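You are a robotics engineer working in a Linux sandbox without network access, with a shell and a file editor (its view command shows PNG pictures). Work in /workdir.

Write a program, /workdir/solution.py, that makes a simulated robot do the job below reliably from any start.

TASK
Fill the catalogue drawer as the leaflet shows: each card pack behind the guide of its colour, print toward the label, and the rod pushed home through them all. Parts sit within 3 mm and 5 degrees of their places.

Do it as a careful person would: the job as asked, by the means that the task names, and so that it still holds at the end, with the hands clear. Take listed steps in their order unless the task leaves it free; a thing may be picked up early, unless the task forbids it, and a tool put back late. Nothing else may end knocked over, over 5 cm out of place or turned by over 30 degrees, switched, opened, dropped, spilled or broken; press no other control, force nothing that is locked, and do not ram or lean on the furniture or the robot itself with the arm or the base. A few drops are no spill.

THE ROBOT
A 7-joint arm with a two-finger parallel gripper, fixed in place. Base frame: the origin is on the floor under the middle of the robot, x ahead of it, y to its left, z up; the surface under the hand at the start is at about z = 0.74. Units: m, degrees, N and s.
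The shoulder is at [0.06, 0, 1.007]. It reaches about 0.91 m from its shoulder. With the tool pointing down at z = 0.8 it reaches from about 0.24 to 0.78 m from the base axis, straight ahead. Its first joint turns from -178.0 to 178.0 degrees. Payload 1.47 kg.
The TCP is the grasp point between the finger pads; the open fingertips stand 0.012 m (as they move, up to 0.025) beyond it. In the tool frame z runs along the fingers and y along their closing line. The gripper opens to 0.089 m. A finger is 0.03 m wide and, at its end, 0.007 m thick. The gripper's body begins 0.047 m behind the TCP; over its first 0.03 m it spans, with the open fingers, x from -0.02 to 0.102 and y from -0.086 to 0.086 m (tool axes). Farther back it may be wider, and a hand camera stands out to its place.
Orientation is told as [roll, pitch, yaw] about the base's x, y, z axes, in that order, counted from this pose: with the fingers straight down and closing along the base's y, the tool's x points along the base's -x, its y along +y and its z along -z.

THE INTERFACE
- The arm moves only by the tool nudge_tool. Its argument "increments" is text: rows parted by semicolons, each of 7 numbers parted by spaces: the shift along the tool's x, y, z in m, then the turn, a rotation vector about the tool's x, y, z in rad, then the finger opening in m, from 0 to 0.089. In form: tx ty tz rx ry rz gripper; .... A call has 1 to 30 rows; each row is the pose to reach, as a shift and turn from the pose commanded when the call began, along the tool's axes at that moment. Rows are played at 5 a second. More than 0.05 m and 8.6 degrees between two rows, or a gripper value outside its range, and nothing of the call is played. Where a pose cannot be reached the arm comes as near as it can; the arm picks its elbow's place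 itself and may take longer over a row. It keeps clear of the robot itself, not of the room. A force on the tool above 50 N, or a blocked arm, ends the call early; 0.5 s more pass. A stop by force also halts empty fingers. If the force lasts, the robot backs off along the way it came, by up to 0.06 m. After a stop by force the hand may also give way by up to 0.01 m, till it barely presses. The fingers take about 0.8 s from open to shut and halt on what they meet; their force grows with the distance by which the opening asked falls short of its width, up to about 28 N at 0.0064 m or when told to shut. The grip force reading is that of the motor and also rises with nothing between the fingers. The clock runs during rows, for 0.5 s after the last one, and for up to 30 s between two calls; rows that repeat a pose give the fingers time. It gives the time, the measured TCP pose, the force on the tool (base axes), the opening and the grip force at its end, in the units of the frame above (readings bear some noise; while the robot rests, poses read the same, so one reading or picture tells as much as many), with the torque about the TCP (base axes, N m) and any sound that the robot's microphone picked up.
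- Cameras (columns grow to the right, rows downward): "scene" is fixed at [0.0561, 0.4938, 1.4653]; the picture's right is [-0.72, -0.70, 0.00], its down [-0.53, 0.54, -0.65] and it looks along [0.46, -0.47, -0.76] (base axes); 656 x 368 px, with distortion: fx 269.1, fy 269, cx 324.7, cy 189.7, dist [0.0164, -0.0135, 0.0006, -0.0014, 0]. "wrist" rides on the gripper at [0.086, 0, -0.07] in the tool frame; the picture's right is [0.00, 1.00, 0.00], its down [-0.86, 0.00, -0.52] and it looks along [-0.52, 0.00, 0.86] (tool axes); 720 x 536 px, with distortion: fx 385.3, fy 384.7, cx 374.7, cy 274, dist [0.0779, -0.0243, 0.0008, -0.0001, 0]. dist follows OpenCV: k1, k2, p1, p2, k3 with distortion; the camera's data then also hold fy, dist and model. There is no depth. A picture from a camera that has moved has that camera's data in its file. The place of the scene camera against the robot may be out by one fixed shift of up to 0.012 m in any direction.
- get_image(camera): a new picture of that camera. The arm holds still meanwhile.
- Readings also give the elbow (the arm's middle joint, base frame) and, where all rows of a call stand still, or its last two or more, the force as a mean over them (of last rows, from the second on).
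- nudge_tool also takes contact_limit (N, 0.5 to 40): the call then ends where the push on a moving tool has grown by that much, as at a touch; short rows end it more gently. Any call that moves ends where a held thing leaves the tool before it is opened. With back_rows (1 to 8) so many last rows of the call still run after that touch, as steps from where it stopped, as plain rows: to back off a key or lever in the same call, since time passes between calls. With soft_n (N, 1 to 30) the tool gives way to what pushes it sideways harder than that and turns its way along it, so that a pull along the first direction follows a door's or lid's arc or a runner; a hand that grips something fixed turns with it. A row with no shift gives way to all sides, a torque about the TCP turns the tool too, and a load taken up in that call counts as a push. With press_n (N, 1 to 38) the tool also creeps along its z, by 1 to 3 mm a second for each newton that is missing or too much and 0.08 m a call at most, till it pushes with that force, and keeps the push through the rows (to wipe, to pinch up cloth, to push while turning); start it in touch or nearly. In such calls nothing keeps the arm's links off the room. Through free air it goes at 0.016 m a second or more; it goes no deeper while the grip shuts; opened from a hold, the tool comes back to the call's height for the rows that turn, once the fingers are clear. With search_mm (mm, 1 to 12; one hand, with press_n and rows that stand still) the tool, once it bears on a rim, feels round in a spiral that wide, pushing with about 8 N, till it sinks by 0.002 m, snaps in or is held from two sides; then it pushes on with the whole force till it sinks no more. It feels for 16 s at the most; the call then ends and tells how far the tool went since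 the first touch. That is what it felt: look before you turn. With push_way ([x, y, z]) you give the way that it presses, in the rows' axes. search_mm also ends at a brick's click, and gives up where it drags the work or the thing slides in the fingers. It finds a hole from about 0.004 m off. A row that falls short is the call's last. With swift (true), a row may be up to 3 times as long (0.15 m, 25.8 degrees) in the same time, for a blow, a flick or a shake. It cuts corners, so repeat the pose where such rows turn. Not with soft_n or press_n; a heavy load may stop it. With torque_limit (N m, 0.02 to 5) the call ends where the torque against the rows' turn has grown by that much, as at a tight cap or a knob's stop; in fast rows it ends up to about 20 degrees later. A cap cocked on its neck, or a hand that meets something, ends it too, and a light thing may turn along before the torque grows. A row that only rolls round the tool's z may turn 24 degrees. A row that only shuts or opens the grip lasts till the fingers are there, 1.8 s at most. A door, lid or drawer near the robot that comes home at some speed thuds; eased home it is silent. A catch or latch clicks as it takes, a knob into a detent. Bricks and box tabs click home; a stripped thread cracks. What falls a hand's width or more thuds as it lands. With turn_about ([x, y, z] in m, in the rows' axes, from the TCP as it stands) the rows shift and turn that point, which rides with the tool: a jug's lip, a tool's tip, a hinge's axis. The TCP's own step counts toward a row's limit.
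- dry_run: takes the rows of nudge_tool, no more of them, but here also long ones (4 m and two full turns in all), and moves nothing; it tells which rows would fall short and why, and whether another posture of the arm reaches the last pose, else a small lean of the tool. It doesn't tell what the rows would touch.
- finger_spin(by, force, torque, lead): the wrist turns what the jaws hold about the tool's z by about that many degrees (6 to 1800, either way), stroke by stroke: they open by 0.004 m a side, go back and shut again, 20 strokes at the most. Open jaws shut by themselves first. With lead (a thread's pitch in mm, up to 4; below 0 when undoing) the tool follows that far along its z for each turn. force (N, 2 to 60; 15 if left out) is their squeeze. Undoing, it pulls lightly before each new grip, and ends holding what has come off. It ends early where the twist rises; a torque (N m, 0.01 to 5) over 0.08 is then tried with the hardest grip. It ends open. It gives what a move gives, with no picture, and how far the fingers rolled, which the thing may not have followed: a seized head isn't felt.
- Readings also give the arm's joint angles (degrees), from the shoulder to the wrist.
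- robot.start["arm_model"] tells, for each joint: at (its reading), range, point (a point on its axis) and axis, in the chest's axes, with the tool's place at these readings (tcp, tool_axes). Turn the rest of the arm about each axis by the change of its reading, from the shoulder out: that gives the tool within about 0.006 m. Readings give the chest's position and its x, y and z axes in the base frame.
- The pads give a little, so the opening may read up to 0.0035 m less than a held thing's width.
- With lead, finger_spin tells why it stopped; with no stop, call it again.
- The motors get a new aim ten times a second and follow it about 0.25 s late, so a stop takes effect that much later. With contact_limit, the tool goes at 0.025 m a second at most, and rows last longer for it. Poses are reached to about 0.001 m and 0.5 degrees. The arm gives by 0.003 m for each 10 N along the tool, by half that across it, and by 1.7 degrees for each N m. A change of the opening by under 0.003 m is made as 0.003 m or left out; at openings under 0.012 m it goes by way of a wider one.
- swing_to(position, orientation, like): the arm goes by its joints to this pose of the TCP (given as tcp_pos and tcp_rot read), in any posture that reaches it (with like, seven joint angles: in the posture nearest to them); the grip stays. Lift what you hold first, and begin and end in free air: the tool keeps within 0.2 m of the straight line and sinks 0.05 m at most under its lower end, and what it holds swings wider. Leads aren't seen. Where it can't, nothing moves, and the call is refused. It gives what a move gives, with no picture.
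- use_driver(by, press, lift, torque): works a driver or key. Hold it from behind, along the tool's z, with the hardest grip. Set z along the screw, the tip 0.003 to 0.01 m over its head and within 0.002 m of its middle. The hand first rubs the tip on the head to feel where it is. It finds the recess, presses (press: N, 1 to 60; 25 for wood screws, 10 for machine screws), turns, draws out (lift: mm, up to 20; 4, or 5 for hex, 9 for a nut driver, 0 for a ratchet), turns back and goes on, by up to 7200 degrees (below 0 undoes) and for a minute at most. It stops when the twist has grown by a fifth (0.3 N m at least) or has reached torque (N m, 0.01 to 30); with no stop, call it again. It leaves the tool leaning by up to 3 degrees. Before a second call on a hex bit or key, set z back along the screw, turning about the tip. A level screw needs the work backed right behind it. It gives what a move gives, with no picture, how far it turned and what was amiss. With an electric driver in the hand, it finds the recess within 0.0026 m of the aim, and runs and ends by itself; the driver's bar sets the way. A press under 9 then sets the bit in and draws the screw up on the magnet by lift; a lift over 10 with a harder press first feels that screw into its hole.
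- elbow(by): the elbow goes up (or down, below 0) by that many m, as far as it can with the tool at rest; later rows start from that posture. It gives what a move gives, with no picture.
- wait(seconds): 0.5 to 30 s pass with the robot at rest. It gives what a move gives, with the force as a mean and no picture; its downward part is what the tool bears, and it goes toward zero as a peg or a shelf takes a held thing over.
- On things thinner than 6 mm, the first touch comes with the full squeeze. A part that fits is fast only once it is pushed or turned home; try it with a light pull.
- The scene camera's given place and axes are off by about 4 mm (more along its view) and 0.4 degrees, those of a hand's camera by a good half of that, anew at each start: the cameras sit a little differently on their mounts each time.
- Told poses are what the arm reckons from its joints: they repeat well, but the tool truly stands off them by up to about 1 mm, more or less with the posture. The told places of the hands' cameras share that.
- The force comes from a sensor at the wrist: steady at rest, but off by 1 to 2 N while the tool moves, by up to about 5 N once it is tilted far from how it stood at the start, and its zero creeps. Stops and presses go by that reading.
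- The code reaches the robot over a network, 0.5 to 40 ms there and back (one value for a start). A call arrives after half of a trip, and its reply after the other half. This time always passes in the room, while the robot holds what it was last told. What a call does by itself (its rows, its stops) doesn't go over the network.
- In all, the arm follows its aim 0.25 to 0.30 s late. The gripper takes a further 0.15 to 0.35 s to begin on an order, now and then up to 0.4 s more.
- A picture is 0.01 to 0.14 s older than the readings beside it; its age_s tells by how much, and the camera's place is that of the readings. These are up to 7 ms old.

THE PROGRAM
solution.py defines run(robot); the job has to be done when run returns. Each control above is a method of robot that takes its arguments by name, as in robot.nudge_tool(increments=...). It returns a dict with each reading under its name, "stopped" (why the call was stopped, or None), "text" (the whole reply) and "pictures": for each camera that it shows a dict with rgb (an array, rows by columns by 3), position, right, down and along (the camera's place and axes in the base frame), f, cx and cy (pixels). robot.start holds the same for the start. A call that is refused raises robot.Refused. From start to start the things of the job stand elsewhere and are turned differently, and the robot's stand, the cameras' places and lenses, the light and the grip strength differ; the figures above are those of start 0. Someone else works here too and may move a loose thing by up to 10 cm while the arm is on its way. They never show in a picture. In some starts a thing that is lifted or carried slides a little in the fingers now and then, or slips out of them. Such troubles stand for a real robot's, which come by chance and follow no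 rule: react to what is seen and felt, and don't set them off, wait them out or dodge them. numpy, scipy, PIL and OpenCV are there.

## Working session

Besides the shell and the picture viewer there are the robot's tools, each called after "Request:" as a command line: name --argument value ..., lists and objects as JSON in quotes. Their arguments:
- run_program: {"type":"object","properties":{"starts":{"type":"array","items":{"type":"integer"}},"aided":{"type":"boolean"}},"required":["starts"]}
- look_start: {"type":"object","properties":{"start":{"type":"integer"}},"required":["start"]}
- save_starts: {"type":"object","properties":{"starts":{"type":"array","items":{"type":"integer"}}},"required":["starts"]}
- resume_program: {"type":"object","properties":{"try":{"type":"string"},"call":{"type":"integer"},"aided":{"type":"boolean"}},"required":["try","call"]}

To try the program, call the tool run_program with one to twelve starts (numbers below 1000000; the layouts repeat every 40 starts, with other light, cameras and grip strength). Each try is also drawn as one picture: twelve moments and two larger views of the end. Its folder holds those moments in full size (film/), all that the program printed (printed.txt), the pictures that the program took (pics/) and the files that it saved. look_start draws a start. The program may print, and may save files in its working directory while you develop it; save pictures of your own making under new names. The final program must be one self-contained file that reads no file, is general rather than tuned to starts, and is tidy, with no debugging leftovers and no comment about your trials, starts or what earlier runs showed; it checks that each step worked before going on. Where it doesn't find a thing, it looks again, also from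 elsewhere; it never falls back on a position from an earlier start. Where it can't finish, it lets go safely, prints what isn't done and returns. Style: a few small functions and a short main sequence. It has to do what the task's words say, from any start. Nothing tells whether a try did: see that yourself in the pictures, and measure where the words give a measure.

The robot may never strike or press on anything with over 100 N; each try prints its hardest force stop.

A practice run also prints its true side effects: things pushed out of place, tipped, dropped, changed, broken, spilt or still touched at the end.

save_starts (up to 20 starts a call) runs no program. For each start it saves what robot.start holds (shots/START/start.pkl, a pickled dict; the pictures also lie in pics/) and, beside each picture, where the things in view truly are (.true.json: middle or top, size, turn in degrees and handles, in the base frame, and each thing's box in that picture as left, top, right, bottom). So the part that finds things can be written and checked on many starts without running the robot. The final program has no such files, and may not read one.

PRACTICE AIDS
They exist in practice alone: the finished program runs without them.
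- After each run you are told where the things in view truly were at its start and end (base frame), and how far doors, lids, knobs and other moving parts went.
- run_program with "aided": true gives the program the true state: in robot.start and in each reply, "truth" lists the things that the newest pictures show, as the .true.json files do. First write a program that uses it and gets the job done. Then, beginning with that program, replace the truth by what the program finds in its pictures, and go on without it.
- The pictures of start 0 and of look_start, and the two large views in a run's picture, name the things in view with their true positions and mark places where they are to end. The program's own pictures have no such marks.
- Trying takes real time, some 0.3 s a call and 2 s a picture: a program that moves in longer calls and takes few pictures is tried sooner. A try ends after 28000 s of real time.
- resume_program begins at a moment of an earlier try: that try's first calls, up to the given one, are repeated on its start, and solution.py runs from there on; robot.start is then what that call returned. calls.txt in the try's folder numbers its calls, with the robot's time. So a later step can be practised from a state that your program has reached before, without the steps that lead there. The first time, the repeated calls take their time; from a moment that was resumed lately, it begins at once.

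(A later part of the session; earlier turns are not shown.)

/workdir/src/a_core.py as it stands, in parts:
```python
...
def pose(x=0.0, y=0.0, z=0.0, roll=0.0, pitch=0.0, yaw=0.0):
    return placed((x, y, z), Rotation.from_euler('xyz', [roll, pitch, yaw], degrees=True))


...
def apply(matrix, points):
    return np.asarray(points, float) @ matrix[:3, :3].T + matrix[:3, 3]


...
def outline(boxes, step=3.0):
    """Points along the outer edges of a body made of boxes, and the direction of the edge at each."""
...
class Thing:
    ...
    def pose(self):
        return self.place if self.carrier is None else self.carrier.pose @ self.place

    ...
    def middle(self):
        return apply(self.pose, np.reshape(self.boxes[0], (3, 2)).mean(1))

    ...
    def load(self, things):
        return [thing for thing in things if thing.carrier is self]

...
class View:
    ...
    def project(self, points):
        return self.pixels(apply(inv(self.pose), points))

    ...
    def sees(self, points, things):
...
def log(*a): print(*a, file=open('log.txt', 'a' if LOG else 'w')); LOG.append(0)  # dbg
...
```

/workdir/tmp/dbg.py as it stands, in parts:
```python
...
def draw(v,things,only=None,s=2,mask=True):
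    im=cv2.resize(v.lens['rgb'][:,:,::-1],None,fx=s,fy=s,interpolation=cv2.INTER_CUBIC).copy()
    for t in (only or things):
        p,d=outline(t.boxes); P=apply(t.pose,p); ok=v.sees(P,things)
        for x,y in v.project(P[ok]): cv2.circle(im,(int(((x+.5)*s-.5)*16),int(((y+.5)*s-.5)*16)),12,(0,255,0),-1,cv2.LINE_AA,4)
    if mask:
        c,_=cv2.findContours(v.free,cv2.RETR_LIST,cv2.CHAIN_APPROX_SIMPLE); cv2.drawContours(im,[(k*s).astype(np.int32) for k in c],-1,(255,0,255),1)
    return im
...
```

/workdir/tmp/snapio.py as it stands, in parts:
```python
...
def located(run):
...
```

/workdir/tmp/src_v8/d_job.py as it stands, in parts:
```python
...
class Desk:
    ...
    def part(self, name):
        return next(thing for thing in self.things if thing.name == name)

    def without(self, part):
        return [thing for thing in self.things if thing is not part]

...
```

View /workdir/tmp/a1.png

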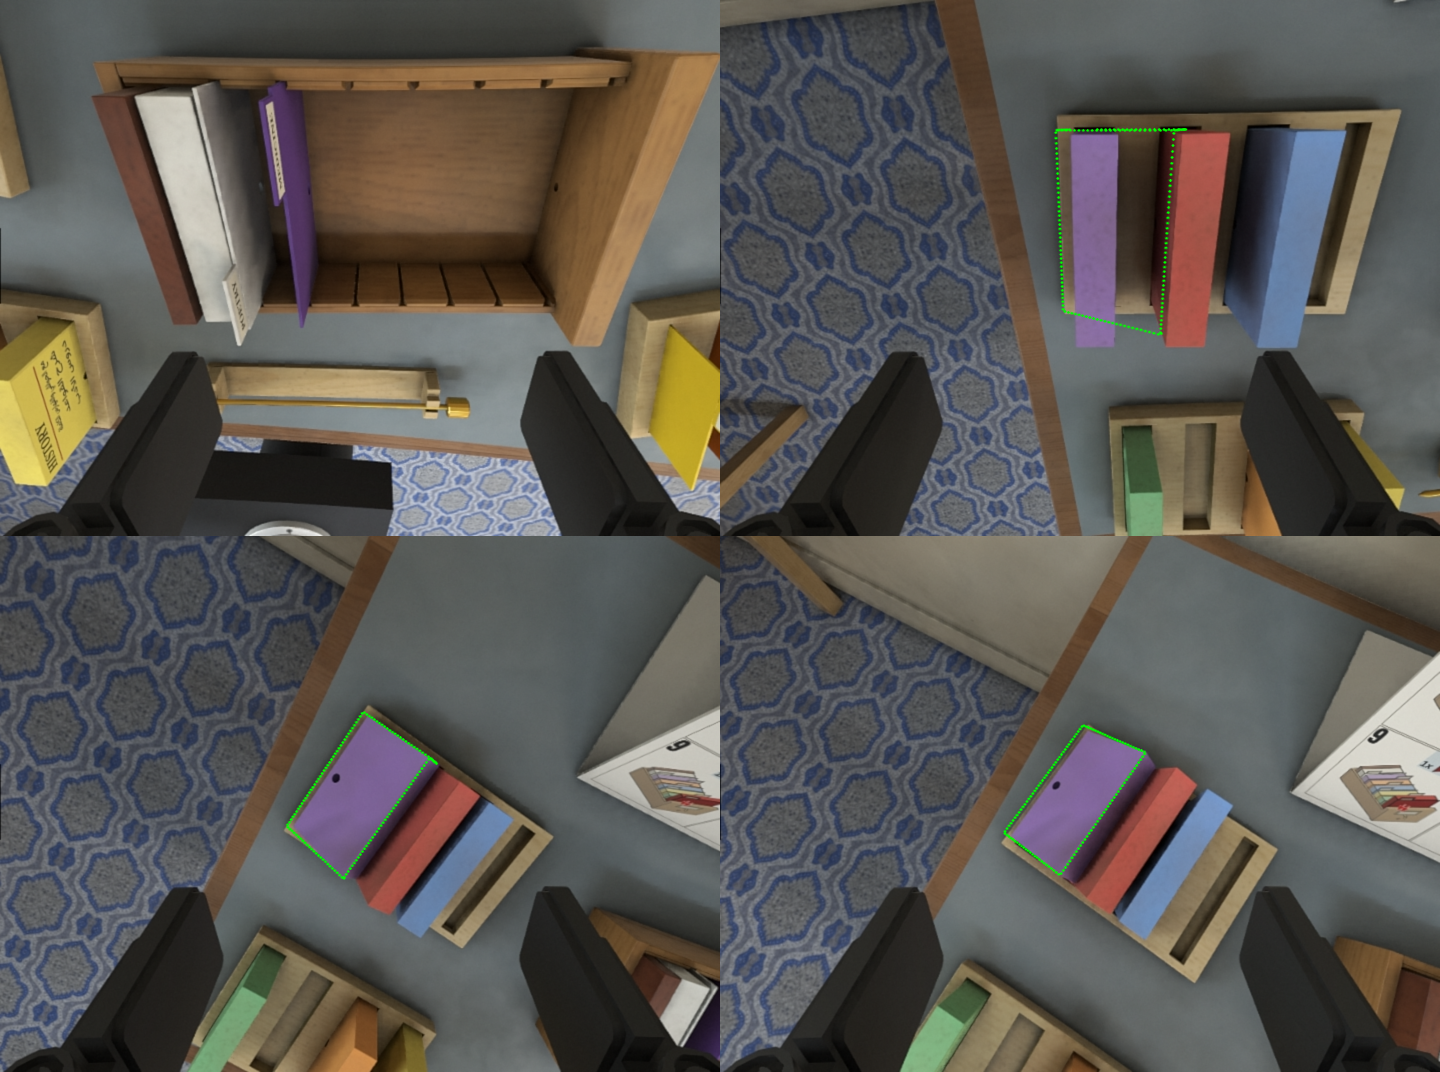

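View /workdir/tmp/a2.png

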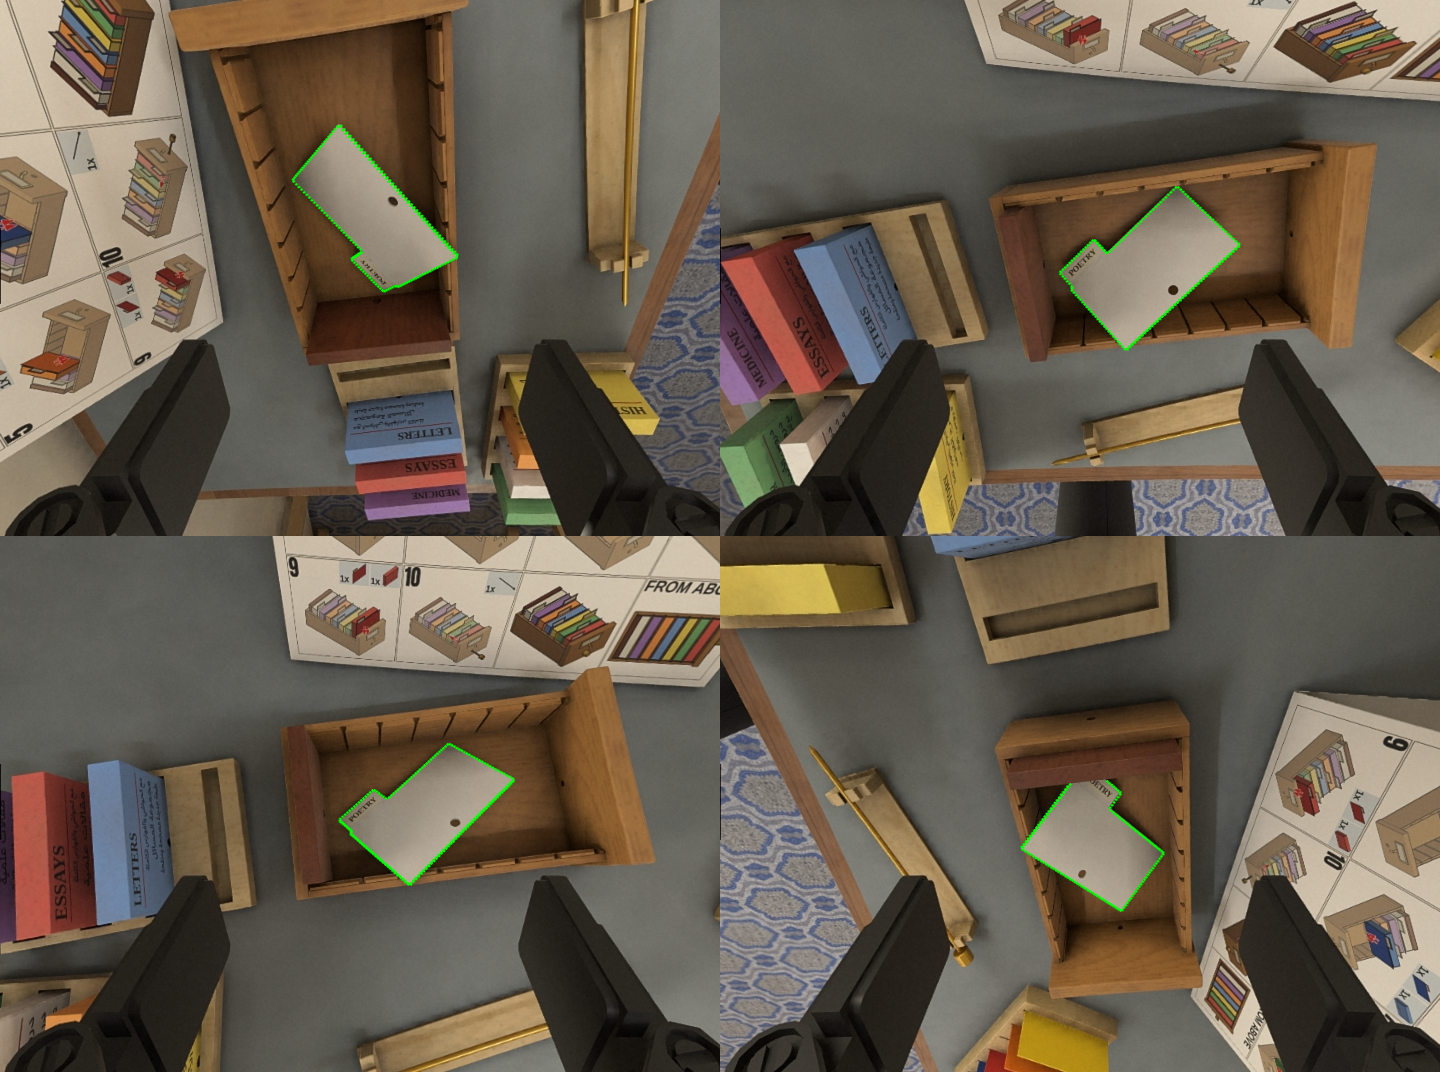

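```bash
cd /workdir/tmp; cat snapio.py mkset.py t69.py; cat > t72.py <<'E'
import glob,re,numpy as np
num=lambda l:[float(x) for x in re.findall(r'-?\d+\.?\d*',l)]
for d in sorted(glob.glob('/workdir/runs/0[3-5]*')):
    try: L=open(d+'/log.txt').read().splitlines()
    except: continue
    last={}
    for i,l in enumerate(L):
        if l.startswith('LOCATED'): last[' '.join(l.split()[1:3])]=num(l)
        if l.startswith('NUDGE'):
            n=' '.join(l.split()[1:3]); v=num(l)
            nx=next((num(m) for m in L[i:] if m.startswith('LOCATED '+n)),None)
            if nx and n in last:
                b=last[n]; print(d[-12:],n,'z',v[2],'pitch',b[6],'want',round(np.hypot(v[3],v[4])),'lean',v[7],'got',round(np.linalg.norm(np.subtract(nx[2:5],b[2:5]))), L[i+1][9:62] if 'nudged' in L[i+1] else L[i+2][9:62])
E
python t72.py | tail -60
```

```text
from dbg import *
from m_main import *
import a_core,b_find,c_arm,d_job,e_parts,f_rod,g_room,h_lost,m_main,time,glob
def quiet():
    for m in (a_core,b_find,c_arm,d_job,e_parts,f_rod,g_room,h_lost,m_main): m.log=lambda *a: None
def located(run):
    P=pics(run); S=pickle.load(open(f'/workdir/runs/{run}/snaps.pkl','rb')); C=pickle.load(open(f'/workdir/runs/{run}/colours.pkl','rb'))
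    names=[' '.join(l.split()[1:3]) if l.split()[2] in('guide','pack') else l.split()[1] for l in open(f'/workdir/runs/{run}/log.txt') if l.startswith('LOCATED')]
    for k,i in enumerate(n for n,s in enumerate(S) if s[0]=='located'):
        def get(i=i,k=k):
            desk,tag,count,mount,tool,width=load_desk(run,i,Desk)
            for t in desk.things: t.colour=C.get(t.name)
            V=[View(P[c],mount,width) for c in range(count-3,count+1)]; at=lambda v:v.told[:3,3]+v.told[:3,2]*340
            return desk,desk.part(names[k]),[v for v in V if np.linalg.norm(at(v)-at(V[-1]))<25]
        yield get
class R: pass
def arm_of(run):
    r=R(); r.start=pickle.load(open(f'/workdir/shots/{int(run[9:])%40}/start.pkl','rb')); return Arm(r)
from snapio import *
quiet(); out=[]
for d in sorted(sum((glob.glob(f'/workdir/runs/{b}_*') for b in sys.argv[1:]),[])):
    run=d.split('/')[-1]; Q=[float(l.split('[')[0].split()[-2]) for l in open(d+'/log.txt') if l.startswith('LOCATED')]; last={}
    for k,g in enumerate(located(run)):
        if k>=len(Q): break
        desk,part,views=g()
        if part is desk.rod: continue
        if part.name in last and sum(apart(p,part.pose)<3 for p in last[part.name])>=1: continue
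        last.setdefault(part.name,[]).append(part.pose)
        pen=lowest(part.boxes,part.pose)<TABLE-4 or any(t.meets(part.boxes,part.pose,-4) for t in desk.without(part) if t.name!='leaflet')
        out.append((run,k,part.name,Q[k],pen))
pickle.dump(out,open('set.pkl','wb')); print(len(out)); print([(r[1:3]+r[9:],k,q,int(p)) for r,k,n,q,p in out if p or q<0.66])
from t67 import *
def why(s):
    arm,desk,part=load(*s[:3]); n=np.zeros(6,int)
    for g,w,_ in loose_grips(part):
        tool=part.pose@g
        if not from_above(tool) or not clear(tool,w+4,desk.things,part): continue
        ok4=all(clear(backed(tool,d),w+4,desk.things,part) for d in (20,45))
        if not ok4: continue
        ok=all(clear(backed(tool,d),w+10,desk.things) for d in (0,20,45)); r=arm.reaches(tool,backed(tool,60))
        n+=[1,r,ok,ok and r,ok and r and arm.reaches(raised(backed(tool,60),161)),ok and r and arm.reaches(raised(backed(tool,60),245))]
    m=apply(inv(desk.drawer.pose),part.middle)
    return f'{s[0][1:3]}_{s[0][9:]}:{s[1]} {s[2][-5:]} tilt {np.degrees(np.arccos(abs(part.pose[2,0]))):.0f} {m.round()} r {np.hypot(*part.middle[:2]):.0f} {n} '+','.join(t.name for t in desk.without(part) if t.meets(part.boxes,part.pose,8))
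if __name__=='__main__':
    with Pool(2) as p: print('\n'.join(p.map(why,pickle.load(open('none.pkl','rb')),1)))Traceback (most recent call last):
  File "/workdir/tmp/t72.py", line 13, in <module>
    b=last[n]; print(d[-12:],n,'z',v[2],'pitch',b[6],'want',round(np.hypot(v[3],v[4])),'lean',v[7],'got',round(np.linalg.norm(np.subtract(nx[2:5],b[2:5]))), L[i+1][9:62] if 'nudged' in L[i+1] else L[i+2][9:62])
                                                                                              ~^^^
IndexError: list index out of range
```

```bash
cd /workdir/tmp; sed -i "s/'lean',v\[7\]/'lean',v[7:8]/; s/, L\[i+1\]\[9:62\].*/)/" t72.py; python t72.py | awk '{print $1,$2,$3,$5,$7,$9,$11,$13}' | sed 's/_start/_/' | paste - - | tail -40; cat t67.py
```

```text
039_233 purple guide 789.9 54.1 45 [0.0] 1	039_233 purple guide 789.9 54.2 45 [0.0] 1
039_233 purple guide 790.0 54.0 45 [0.0] 1	039_233 purple guide 789.9 54.3 45 [0.0] 0
039_233 purple guide 790.0 54.1 45 [0.0] 0	039_233 purple guide 790.1 54.2 45 [0.0] 0
039_233 purple guide 790.1 54.2 45 [0.0] 0	039_233 purple guide 790.2 54.2 45 [0.0] 0
040_209 orange guide 784.8 65.6 45 [0.0] 2	040_225 white guide 742.0 90.0 45 [0.0] 36
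040_225 white guide 742.0 90.0 140 [0.0] 119	040_225 green guide 742.0 -90.0 140 [0.0] 121
040_228 purple guide 779.5 -72.4 140 [0.0] 1	040_228 purple guide 767.7 -89.4 90 [0.0] 58
040_228 purple guide 768.0 -87.8 45 [0.0] 2	040_228 purple guide 768.1 -88.0 140 [0.0] 106
040_233 white guide 759.1 -73.5 45 [0.0] 0	040_235 yellow guide 811.7 -51.5 45 [0.0] 4
040_235 yellow guide 811.3 -56.4 45 [0.0] 3	040_235 yellow guide 810.9 -58.3 45 [0.0] 2
040_235 yellow guide 810.8 -55.8 45 [0.0] 9	042_205 blue pack 823.8 23.9 90 [0.0] 22
042_205 blue pack 781.8 -89.9 45 [-12.0] 14	042_205 blue pack 782.3 -89.7 45 [-12.0] 15
042_205 yellow guide 764.7 -55.3 140 [-12.0] 7	042_205 yellow guide 761.8 -58.4 90 [0.0] 3
042_205 yellow guide 761.1 -59.8 140 [-12.0] 2	042_205 yellow guide 759.8 -62.7 90 [0.0] 2
042_205 yellow guide 742.0 -90.0 90 [0.0] 82	042_205 yellow guide 742.0 -90.0 90 [-12.0] 82
042_205 red pack 871.6 89.7 140 [0.0] 159	042_205 red pack 779.2 77.2 45 [0.0] 24
042_205 red pack 780.0 76.5 45 [0.0] 30	042_212 yellow guide 803.3 52.9 45 [0.0] 3
042_212 yellow guide 802.3 53.0 45 [0.0] 1	042_212 yellow guide 803.2 52.7 45 [0.0] 1
/042_96 purple guide 742.0 -86.3 90 [-12.0] 82	/042_96 purple guide 742.0 -90.0 45 [-12.0] 40
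/042_96 purple guide 742.0 -90.0 45 [-12.0] 38	044_247 white guide 756.0 -89.8 45 [0.0] 0
044_247 white guide 756.2 -89.7 45 [0.0] 1	044_247 white guide 756.5 -89.8 45 [-12.0] 0
044_247 white guide 756.0 -89.4 45 [-12.0] 1	044_247 white guide 757.5 -89.1 45 [-12.0] 1
044_247 white guide 756.7 -89.4 45 [-12.0] 12	045_243 purple guide 792.0 -51.1 45 [0.0] 1
045_243 purple guide 791.9 -51.3 45 [0.0] 1	045_243 purple guide 791.9 -51.1 45 [0.0] 2
045_243 purple guide 791.7 -52.0 45 [0.0] 0	045_243 purple guide 791.6 -51.7 45 [0.0] 2
045_243 purple guide 767.9 -89.9 45 [0.0] 37	046_253 white guide 756.2 89.3 45 [0.0] 1
046_253 white guide 756.0 89.2 45 [0.0] 1	046_258 orange guide 756.3 89.8 45 [-12.0] 0
046_258 orange guide 756.4 89.8 45 [-12.0] 0	046_258 orange guide 755.9 89.9 45 [-12.0] 0
055_266 white guide 784.9 -61.8 45 [0.0] 4	055_266 white guide 782.7 -60.7 45 [0.0] 45
055_266 green guide 742.0 90.0 45 [-12.0] 39	055_266 red guide 767.3 -78.2 140 [0.0] 89
055_266 red guide 768.5 -69.5 90 [0.0] 8	055_266 white guide 756.2 -89.8 45 [0.0] 0
055_266 green guide 742.0 90.0 45 [-12.0] 39	055_266 white guide 756.1 -89.6 45 [0.0] 1
055_266 white guide 756.3 -89.8 45 [0.0] 1	055_266 white guide 756.2 -89.8 45 [0.0] 0
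055_266 white guide 756.4 -89.9 45 [0.0] 0	055_266 white guide 756.3 -89.9 45 [0.0] 0
055_270 red pack 820.3 21.6 140 [0.0] 1	055_270 purple pack 787.4 55.2 45 [-12.0] 0
055_270 purple pack 787.0 55.4 45 [0.0] 0	055_270 purple pack 787.4 55.2 45 [0.0] 5
055_270 purple pack 786.3 56.0 45 [-12.0] 1	055_270 purple pack 787.2 55.7 45 [0.0] 5
055_270 purple pack 787.1 56.1 45 [0.0] 5	055_270 purple pack 787.4 56.1 45 [-12.0] 1
055_270 blue pack 781.9 89.5 45 [0.0] 3	055_270 purple pack 786.0 56.5 140 [-12.0] 55
055_270 blue pack 786.2 64.0 140 [0.0] 8	
import os; os.environ['OMP_NUM_THREADS']='1'; os.environ['OPENBLAS_NUM_THREADS']='1'
from snapio import *
quiet(); cv2.setNumThreads(1)
from multiprocessing import Pool
def load(run,k,name):
    S=pickle.load(open(f'/workdir/runs/{run}/snaps.pkl','rb')); i=[n for n,s in enumerate(S) if s[0]=='located'][k]
    desk=load_desk(run,i,Desk)[0]; return arm_of(run),desk,desk.part(name)
def one(s):
    run,k,name,q0,pen=s; arm,desk,part=load(run,k,name); t=time.time()
    if plan_grip(arm,desk,part): return 'direct',0
    good=good_stances(arm,desk,part); p=plan_turn(arm,desk,part,good)
    if p: return ('turn' if any(np.allclose(p[2],g[0]) for g in good) else 'detour')+(' %d'%abs(angles_of(p[2])[1]))+name[-5:],round(time.time()-t)
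    return 'NONE %d %d'%(len(good),sum(can_take(arm,desk,part,*g[:2]) for g in loose_grips(part))),round(time.time()-t)
if __name__=='__main__':
    S=[s for s in pickle.load(open('set.pkl','rb')) if s[3]>0.66 and not s[4]]
    if len(sys.argv)>1: S=[s for s in S if f'{s[0][9:]}:{s[1]}' in sys.argv[1:]]
    with Pool(2) as p: Rs=p.map(one,S,1)
    import collections; print(collections.Counter(r[0] for r in Rs),max(r[1] for r in Rs))
    for kind in ('detour','NONE'): print(kind,'; '.join(f'{s[0][1:3]}_{s[0][9:]}:{s[1]} {s[2][-5:]} {r[0][5:] if kind=="NONE" else ""}' for s,r in zip(S,Rs) if r[0].startswith(kind)))
    pickle.dump([s for s,r in zip(S,Rs) if r[0].startswith('NONE')],open('none.pkl','wb'))
```

```bash
cd /workdir/tmp; ls -lt x*.py | awk '{print $5,$8,$9}' | paste - - - -; grep -l "opening" x*.py; for f in ../runs/0[23]*/printed.txt; do if [ $(wc -l < $f) -gt 6 ] && ! grep -q "grip \[" $f; then echo $f $(wc -l < $f) $(head -2 $f | cut -c1-80); fi; done | head -20
```

```text
2064 07:54 x23.py	1566 07:01 x22.py	1316 06:52 x21.py	499 06:16 x20.py
1472 03:46 x14.py	180 02:27 x13.py	527 01:14 x12.py	719 23:55 x11.py
1006 23:24 x10.py	1226 23:17 x9.py	616 15:39 x7.py	1420 14:30 x8.py
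1283 13:38 x6.py	1227 12:26 x1.py	393 11:25 x5.py	1364 11:23 x4.py
1908 11:19 x3.py	305 11:08 x2.py		
x1.py
x14.py
x23.py
x3.py
x4.py
x5.py
x8.py
x9.py
../runs/024_start20/printed.txt 11 resumed located [0.1 0.1 0.2] False [-177.5 24.2 15.1]
../runs/025_start8/printed.txt 22 resumed white guide [0. 0. 0.1] Traceback (most recent call last):
../runs/026_start8/printed.txt 17 resumed white guide [0.1 0.1 0.2] True [-179.8 -0.1 -22.4]
../runs/028_start86/printed.txt 27 time_s: 99.7 tcp_pos: [0.3799, 0.0121, 0.7991]
../runs/036_start210/printed.txt 10 resumed located [46.3 32.9 16.1] 1 reach True True clear False
```

```bash
cd /workdir/tmp; python mkset.py 039 040 042 044 045 046 055 | head -1; time python t67.py | cut -c1-1500; python t69.py
```

```text
291
Still running in the background as job /tmp/bash_jobs.1000/4373861ffaa7 (pid 11720).
```

```bash
cd /workdir/tmp; cat x14.py; ls ../runs | grep -E "^04[13]"; cat ../runs/043*/printed.txt | head -30; cat ../runs/041*/printed.txt | head -30
```

```text
def run(robot):
    import pickle
    S = pickle.load(open('/workdir/runs/042_start96/snaps.pkl', 'rb'))
    i = [n for n, s in enumerate(S) if s[0] == 'located'][2]
    arm, desk = resume(robot, '042_start96', i, 16)
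    part = desk.part('purple guide')
    def show(tag, tool):
        e = inv(tool) @ arm.pose
        print(tag, (arm.pose - tool)[:3, 3].round(1), 'tilt', np.degrees(arm.pose[2, 1]).round(2), round(arm.width, 1), arm.state['force'], arm.state['ft_torque'])
    for variant in 'abcd':
        locate(arm, desk, part)
        print(variant, part.pose[:3, 3], angles_of(part.pose))
        if variant == 'a':
            grip, width, place = plan_turn(arm, desk, part, stances(arm, desk, part))
        tool = part.pose @ grip
        print(apply(grip, (0, 0, 25)), angles_of(tool))
        arm.opening = 85
        arm.travel(backed(tool, 60), SWING); show(' above', backed(tool, 60))
        arm.move(tool, step=5, contact_limit=5); show(' down', tool)
        if variant == 'b':
            arm.move(pose(z=-8) @ tool, step=1, contact_limit=2); show(' touch', tool)
        if variant == 'c':
            arm.move(pose(z=-2) @ tool, step=1); show(' lower', tool)
        if variant == 'd':
            arm.grip(80); show(' 80', tool)
            arm.move(pose(z=-8) @ tool, step=1, contact_limit=2); show(' touch', tool)
        arm.grip(72); show(' shut', tool)
        arm.picture()
        arm.grip(85)
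        arm.move(backed(arm.aim, 30), step=8)
041_start209
043_start96
resumed located [ 39.8 131.3  10.9]
a [ 652.4 -390.2  741. ] [-178.3  -90.     0. ]
[ 3.2  5.4 37.5] [180.  -45.  -88.3]
 above [-0.1 -0.2 -0.5] tilt -0.07 84.8 [-0.7, -0.9, 0.1] [0.13, -0.13, 0.07]
 down [ 0.5 -0.3  0.1] tilt -0.14 84.8 [-0.6, -0.7, -0.1] [0.07, -0.11, 0.06]
 shut [ 0.7 -0.8  1.7] tilt -0.14 72.0 [-0.6, -0.7, -0.1] [0.07, -0.11, 0.06]
b [ 653.3 -390.6  741. ] [-178.4  -90.     0. ]
[ 3.2  5.4 37.5] [180.  -45.  -88.4]
 above [-0.3  0.2 -0. ] tilt 0.21 84.8 [-0.7, -0.9, -0.3] [0.08, -0.12, 0.07]
 down [-0.5 -0.3  0.5] tilt 0.21 84.8 [-0.4, -0.8, -0.1] [0.09, -0.09, 0.05]
 touch [-0.2 -0.2 -3.1] tilt 0.14 84.8 [-0.5, -0.7, 0.8] [0.09, -0.11, 0.03]
 shut [ 0.6 -0.2 -0.8] tilt 0.0 75.9 [-1.7, 0.0, 2.9] [0.08, -0.05, 0.04]
c [ 653.8 -390.7  741. ] [-178.4  -90.     0. ]
[ 3.2  5.4 37.5] [180.  -45.  -88.4]
 above [-0.3 -0.3 -0.4] tilt 0.0 84.8 [-0.3, -1.1, -0.2] [0.09, -0.09, 0.02]
 down [0.  0.  0.2] tilt -0.07 84.8 [-0.6, -0.4, -0.1] [0.04, -0.11, 0.05]
 lower [ 0.3 -0.2 -1.6] tilt -0.07 84.8 [-0.6, -0.6, -0.1] [0.07, -0.1, 0.06]
 shut [ 0.4  0.1 -0.9] tilt 0.0 75.9 [-1.5, -0.1, 2.6] [0.1, -0.06, 0.08]
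d [ 653.9 -390.8  741. ] [-178.5  -90.     0. ]
[ 3.2  5.4 37.5] [180.  -45.  -88.5]
 above [-0.3 -0.3 -1. ] tilt 0.0 84.8 [-0.9, -0.6, -0.7] [0.02, -0.13, 0.08]
 down [-0.1 -0.   0.2] tilt -0.07 84.8 [-0.6, -0.8, 0.1] [0.11, -0.11, 0.06]
 80 [-0.1 -0.   0.3] tilt -0.07 80.1 [-0.6, -0.7, 0.2] [0.11, -0.11, 0.06]
 touch [ 0.1  0.2 -1.9] tilt 0.0 80.1 [-0.5, -0.6, 0.4] [0.05, -0.09, 0.08]
 shut [ 0.3  0.4 -0.7] tilt 0.0 75.9 [-0.8, -0.5, 2.3] [0.06, -0.08, 0.06]
resumed failed [0.4 0.5 0.1]
home
```

```bash
cat /tmp/bash_jobs.1000/4373861ffaa7/stdout | grep -v "^NONE" | cut -c1-400; tail -4 /tmp/bash_jobs.1000/4373861ffaa7/stderr; cd /workdir/runs/055_start266; head -5 calls.txt; grep -n "LOCATED" log.txt | head -6; python - <<'E'
import pickle
S=pickle.load(open('snaps.pkl','rb'))
print([(i,s[0],s[1]) for i,s in enumerate(S) if s[0] in('located','survey')][:8])
E
grep -n get_image calls.txt | awk 'NR>=40 && NR<=62 {print NR": "$0}' | cut -c1-70 | tail -14
```

```text
291
Counter({'direct': 123, 'turn 23guide': 24, 'NONE 3 0': 15, 'turn 0 pack': 12, 'NONE 6 0': 12, 'turn 11guide': 4, 'NONE 2 0': 3, 'NONE 1 0': 3, 'detour 23guide': 2, 'turn 0lower': 2, 'NONE 20 0': 2, 'NONE 15 0': 2, 'NONE 4 0': 2, 'NONE 18 0': 2, 'detour 90guide': 1, 'NONE 9 0': 1, 'detour 89 pack': 1, 'NONE 7 0': 1, 'NONE 1 4': 1, 'detour 89guide': 1, 'NONE 1 24': 1, 'detour 0 pack': 1, 'NONE 0 10
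detour 39_233:20 guide ; 40_225:13 guide ; 40_235:8 guide ; 42_205:6  pack ; 44_247:3 guide ; 55_266:21  pack 
39_233:11 guide tilt 38 [ 423. -210.   51.] r 659 [0 0 0 0 0 0] guide stand,green guide,blue guide
39_233:15 guide tilt 36 [ 430. -202.   50.] r 671 [2 1 0 0 0 0] guide stand,green guide
39_236:2 lower tilt 4 [ -59. -146.    9.] r 453 [0 0 0 0 0 0] rod rest
39_236:3 lower tilt 0 [ -21. -140.    7.] r 448 [1 1 0 0 0 0] drawer,rod rest
40_209:3 guide tilt 24 [-8. 13. 44.] r 617 [5 5 5 5 0 0] drawer,purple guide
40_225:0 guide tilt 0 [169. -82.   1.] r 547 [0 0 0 0 0 0] drawer
40_225:17 guide tilt 0 [186. -45.   1.] r 587 [4 4 0 0 0 0] drawer
40_228:1 guide tilt 18 [ 254. -158.   39.] r 584 [0 0 0 0 0 0] guide stand,red guide,orange guide
40_228:4 guide tilt 2 [ 260. -214.   27.] r 547 [0 0 0 0 0 0] guide stand,red guide
40_233:0 guide tilt 16 [ 169. -153.   18.] r 553 [0 0 0 0 0 0] guide stand
40_235:7 guide tilt 38 [35.  9. 71.] r 532 [4 2 4 2 2 0] drawer,blue guide,blue pack
40_235:13 guide tilt 34 [39. 12. 70.] r 534 [4 4 0 0 0 0] drawer,blue guide,red guide,orange guide,blue pack
42_205:4  pack tilt 66 [-165.   22.   49.] r 730 [0 0 0 0 0 0] drawer,pack stand,follower
42_205:5  pack tilt 0 [-204.   23.   30.] r 740 [22  0 22  0  0  0] pack stand
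42_205:9 guide tilt 35 [170. -79.  24.] r 639 [1 0 1 0 0 0] drawer,rod rest,rod,guide stand
42_205:10 guide tilt 32 [174. -75.  21.] r 644 [0 0 0 0 0 0] drawer,rod rest,guide stand
42_205:15 guide tilt 27 [175. -72.  18.] r 647 [0 0 0 0 0 0] drawer,rod rest,guide stand
42_205:18 guide tilt 0 [176. -64.   1.] r 656 [2 0 2 0 0 0] drawer,guide stand
42_205:19 guide tilt 0 [198.  15.   1.] r 737 [2 0 0 0 0 0] 
42_205:28  pack tilt 27 [205. -38.  27.] r 689 [0 0 0 0 0 0] guide stand
42_212:12 guide tilt 37 [67.  9. 62.] r 602 [0 0 0 0 0 0] drawer,blue guide,blue pack
42_212:14 guide tilt 37 [67. 12. 61.] r 605 [0 0 0 0 0 0] drawer,blue guide,blue pack
42_230:9 guide tilt 75 [147. -22.  38.] r 626 [0 0 0 0 0 0] drawer
42_96:15 guide tilt 0 [254.  10.   1.] r 794 [52  6 52  6  2  0] 
42_96:19 guide tilt 69 [ 78. 249.  70.] r 943 [16  0 16  0  0  0] leaflet
44_247:15 guide tilt 0 [40.  2. 17.] r 712 [2 2 0 0 0 0] drawer,orange guide,orange pack
44_247:19 guide tilt 1 [37.  1. 16.] r 712 [0 0 0 0 0 0] drawer,blue guide,orange guide,yellow guide,yellow pack,orange pack,blue pack
45_243:4 guide tilt 38 [ 345. -227.   50.] r 697 [3 0 1 0 0 0] guide stand,green guide,blue guide
45_243:11 guide tilt 38 [ 341. -229.   51.] r 694 [0 0 0 0 0 0] guide stand,blue guide
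45_243:16 guide tilt 0 [ 352. -244.   27.] r 696 [0 0 0 0 0 0] guide stand
46_253:1 guide tilt 1 [35.  0. 15.] r 594 [0 0 0 0 0 0] drawer
46_255:0 guide tilt 0 [ 54. -42.   1.] r 512 [0 0 0 0 0 0] drawer
46_255:1 guide tilt 0 [ 54. -36.   1.] r 518 [0 0 0 0 0 0] drawer
46_255:2 guide tilt 0 [ 54. -42.   1.] r 512 [0 0 0 0 0 0] drawer,green guide
46_258:3 guide tilt 0 [31.  0. 15.] r 611 [0 0 0 0 0 0] drawer
55_266:0 guide tilt 28 [-21.  -9.  44.] r 687 [3 2 3 2 0 0] drawer
55_266:1 guide tilt 31 [-22.  -7.  43.] r 689 [0 0 0 0 0 0] drawer
55_266:3 guide tilt 29 [-15.  -3.  42.] r 694 [0 0 0 0 0 0] drawer,white pack
55_266:4 guide tilt 1 [-14.  -1.  15.] r 696 [0 0 0 0 0 0] drawer,white pack
55_266:5 guide tilt 0 [188. -50.   1.] r 721 [0 0 0 0 0 0] 
55_266:7 guide tilt 1 [195. -12.   4.] r 758 [0 0 0 0 0 0] 
55_266:9 guide tilt 20 [ 311. -223.   28.] r 656 [4 0 3 0 0 0] guide stand,blue guide
55_266:15 guide tilt 4 [234. -15.   6.] r 775 [51 24 51 24 20 12] 
55_266:26 guide tilt 0 [236. -16.   1.] r 775 [24 10 20 10  6  6] guide stand
55_270:14  pack tilt 1 [-288.   69.   30.] r 667 [0 0 0 0 0 0] pack stand
55_270:15  pack tilt 0 [-288.   72.   30.] r 670 [0 0 0 0 0 0] pack stand

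real	16m19.120s
user	32m1.836s
sys	0m0.340s
1 0.0 s get_image
2 4.8 s nudge_tool
3 5.5 s nudge_tool
4 6.4 s elbow
5 8.5 s nudge_tool
47:LOCATED white guide 0.82 0.64 [659.7 -96.3 800.7] [-160.5  -61.8   24.4]
53:LOCATED white guide 0.92 0.61 [662.  -93.8 801.7] [-167.7  -58.8   29.9]
66:LOCATED white pack 0.93 0.4 [ 706.2 -208.9  834.6] [ -0.2  -0.1 -84.3]
77:LOCATED white guide 0.92 0.61 [ 666.1 -100.7  799.6] [-166.9  -60.7   29.3]
83:LOCATED white guide 0.98 0.55 [659.1 -96.7 755.4] [-171.8  -89.5   22.1]
101:LOCATED green guide 0.79 0.53 [ 664.2 -246.6  741. ] [92.9 90.   0. ]
[(0, 'survey', 15), (9, 'located', 31), (10, 'located', 36), (13, 'located', 41), (16, 'located', 47), (17, 'located', 52), (19, 'located', 58), (20, 'located', 62)]
49: 237:237 550.7 s get_image
50: 240:240 554.8 s get_image
51: 243:243 557.5 s get_image
52: 246:246 562.6 s get_image
53: 249:249 578.5 s get_image
54: 253:253 615.3 s get_image
55: 264:264 637.8 s get_image
56: 267:267 642.0 s get_image
57: 270:270 644.4 s get_image
58: 273:273 649.5 s get_image
59: 277:277 669.4 s get_image
60: 280:280 672.7 s get_image
61: 284:284 676.9 s get_image
62: 288:288 682.1 s get_image
```

```bash
cd /workdir/tmp; head -20 ev.py; python ev.py 039_start233:11 040_start209:3 040_start228:1 040_start233:0 040_start235:7 042_start205:9 042_start212:12 044_start247:15 045_start243:4 046_start253:1 046_start258:3 055_start266:4 055_start266:5 055_start266:9 040_start225:0 055_start266:15; python -c "
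import cv2; print(cv2.imread('a.png').shape)"
```

```text
from snapio import *
rows=[]
for arg in sys.argv[1:]:
    run,k=arg.split(':'); desk,part,views=list(located(run))[int(k)]()
    rows.append(np.hstack([cv2.resize(draw(v,desk.things,[part],s=1,mask=False),(360,268),interpolation=cv2.INTER_AREA) for v in views]))
    rows.append(np.hstack([cv2.resize(np.dstack([np.uint8(np.clip((vote.T+1)*127,0,255))]*3),(360,268))[:190] for v,(d,vote) in sights_of(part,views,desk.things)]))
cv2.imwrite('a.png',np.vstack(rows))
(1072, 1440, 3)Traceback (most recent call last):
  File "/workdir/tmp/ev.py", line 7, in <module>
    cv2.imwrite('a.png',np.vstack(rows))
                        ~~~~~~~~~^^^^^^
    return _nx.concatenate(arrs, 0, dtype=dtype, casting=casting)
           ~~~~~~~~~~~~~~~^^^^^^^^^^^^^^^^^^^^^^^^^^^^^^^^^^^^^^^
ValueError: all the input array dimensions except for the concatenation axis must match exactly, but along dimension 1, the array at index 0 has size 1440 and the array at index 26 has size 720
```

View /workdir/tmp/a.png

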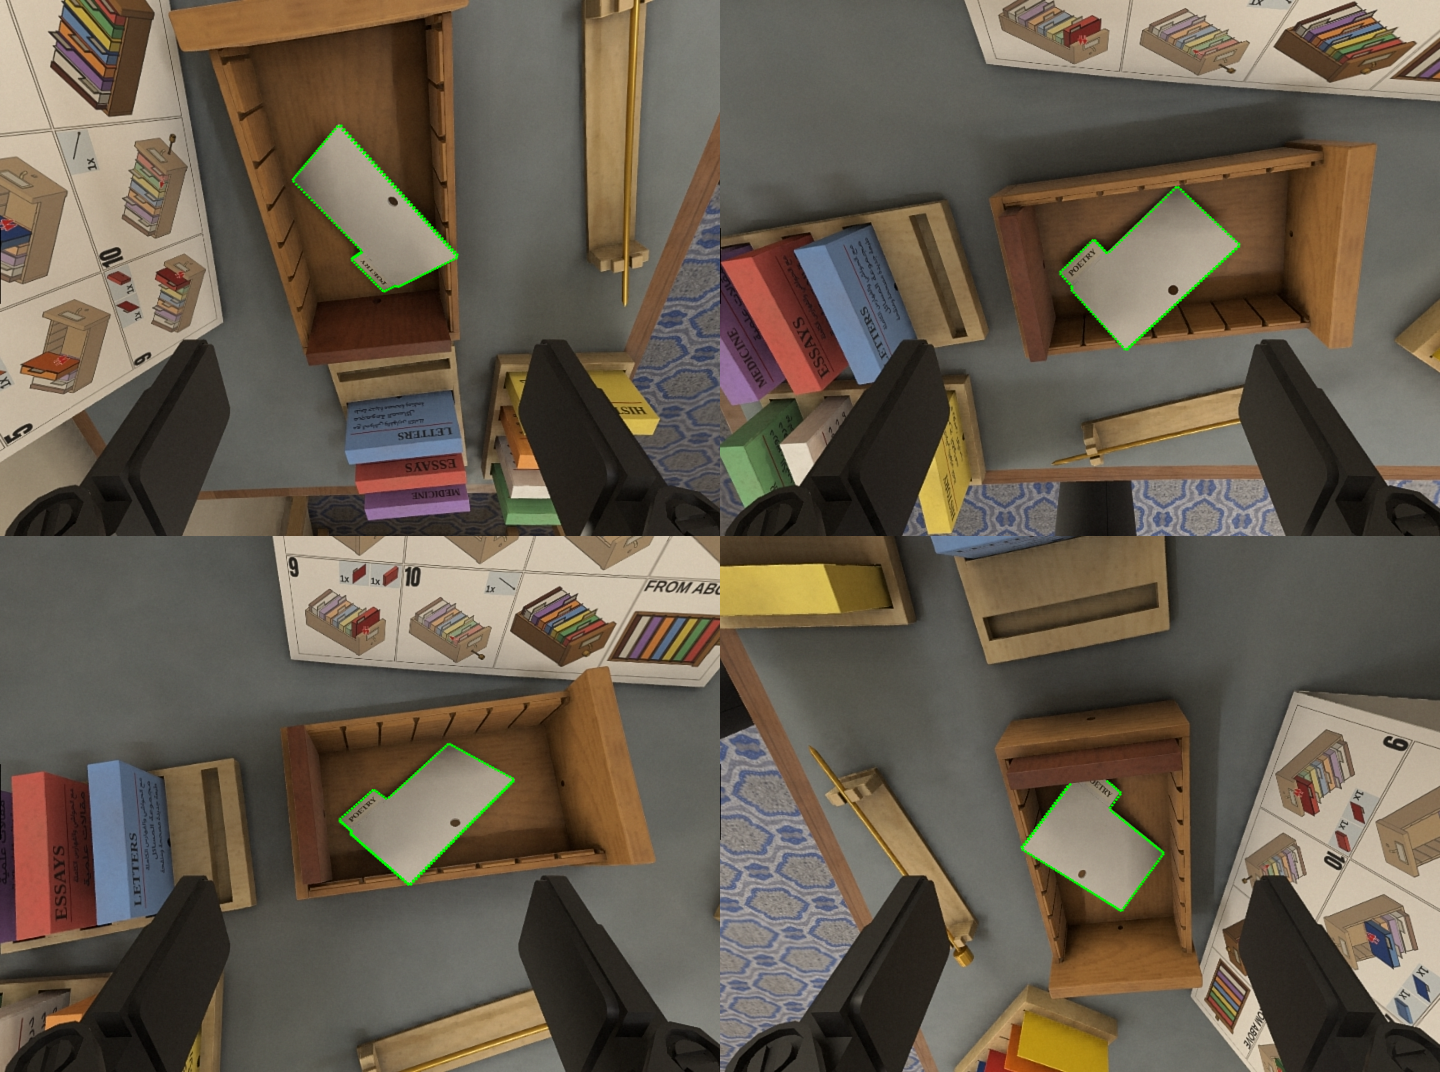

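```bash
cd /workdir/tmp; cat > cv.py <<'E'
# usage: cv.py 39_233:11 ... -> one crop per case in a.png
from snapio import *
ims=[]
for arg in sys.argv[1:]:
    r,k=arg.split(':'); run='0%s_start%s'%tuple(r.split('_')); desk,part,views=list(located(run))[int(k)]()
    v=max(views,key=lambda v:v.sees(apply(part.pose,outline(part.boxes)[0]),desk.without(part)).mean()-0.3*v.pose[2,2]); im=draw(v,desk.things,[part],s=1,mask=False)
    c=np.clip(v.project(part.middle[None])[0],(170,140),(550,396)).astype(int); im=cv2.resize(im[c[1]-140:c[1]+140,c[0]-170:c[0]+170],(300,247))
    cv2.putText(im,arg,(4,16),0,0.55,(0,255,255),2); ims.append(im)
while len(ims)%4: ims.append(ims[0]*0)
cv2.imwrite('a.png',np.vstack([np.hstack(ims[i:i+4]) for i in range(0,len(ims),4)]))
E
python cv.py 39_233:11 40_209:3 40_228:1 40_233:0 40_235:7 42_205:9 42_212:12 44_247:15 45_243:4 46_253:1 46_258:3 55_266:4 55_266:5 55_266:9 40_225:0 55_266:15
```

```text
(no output)
```

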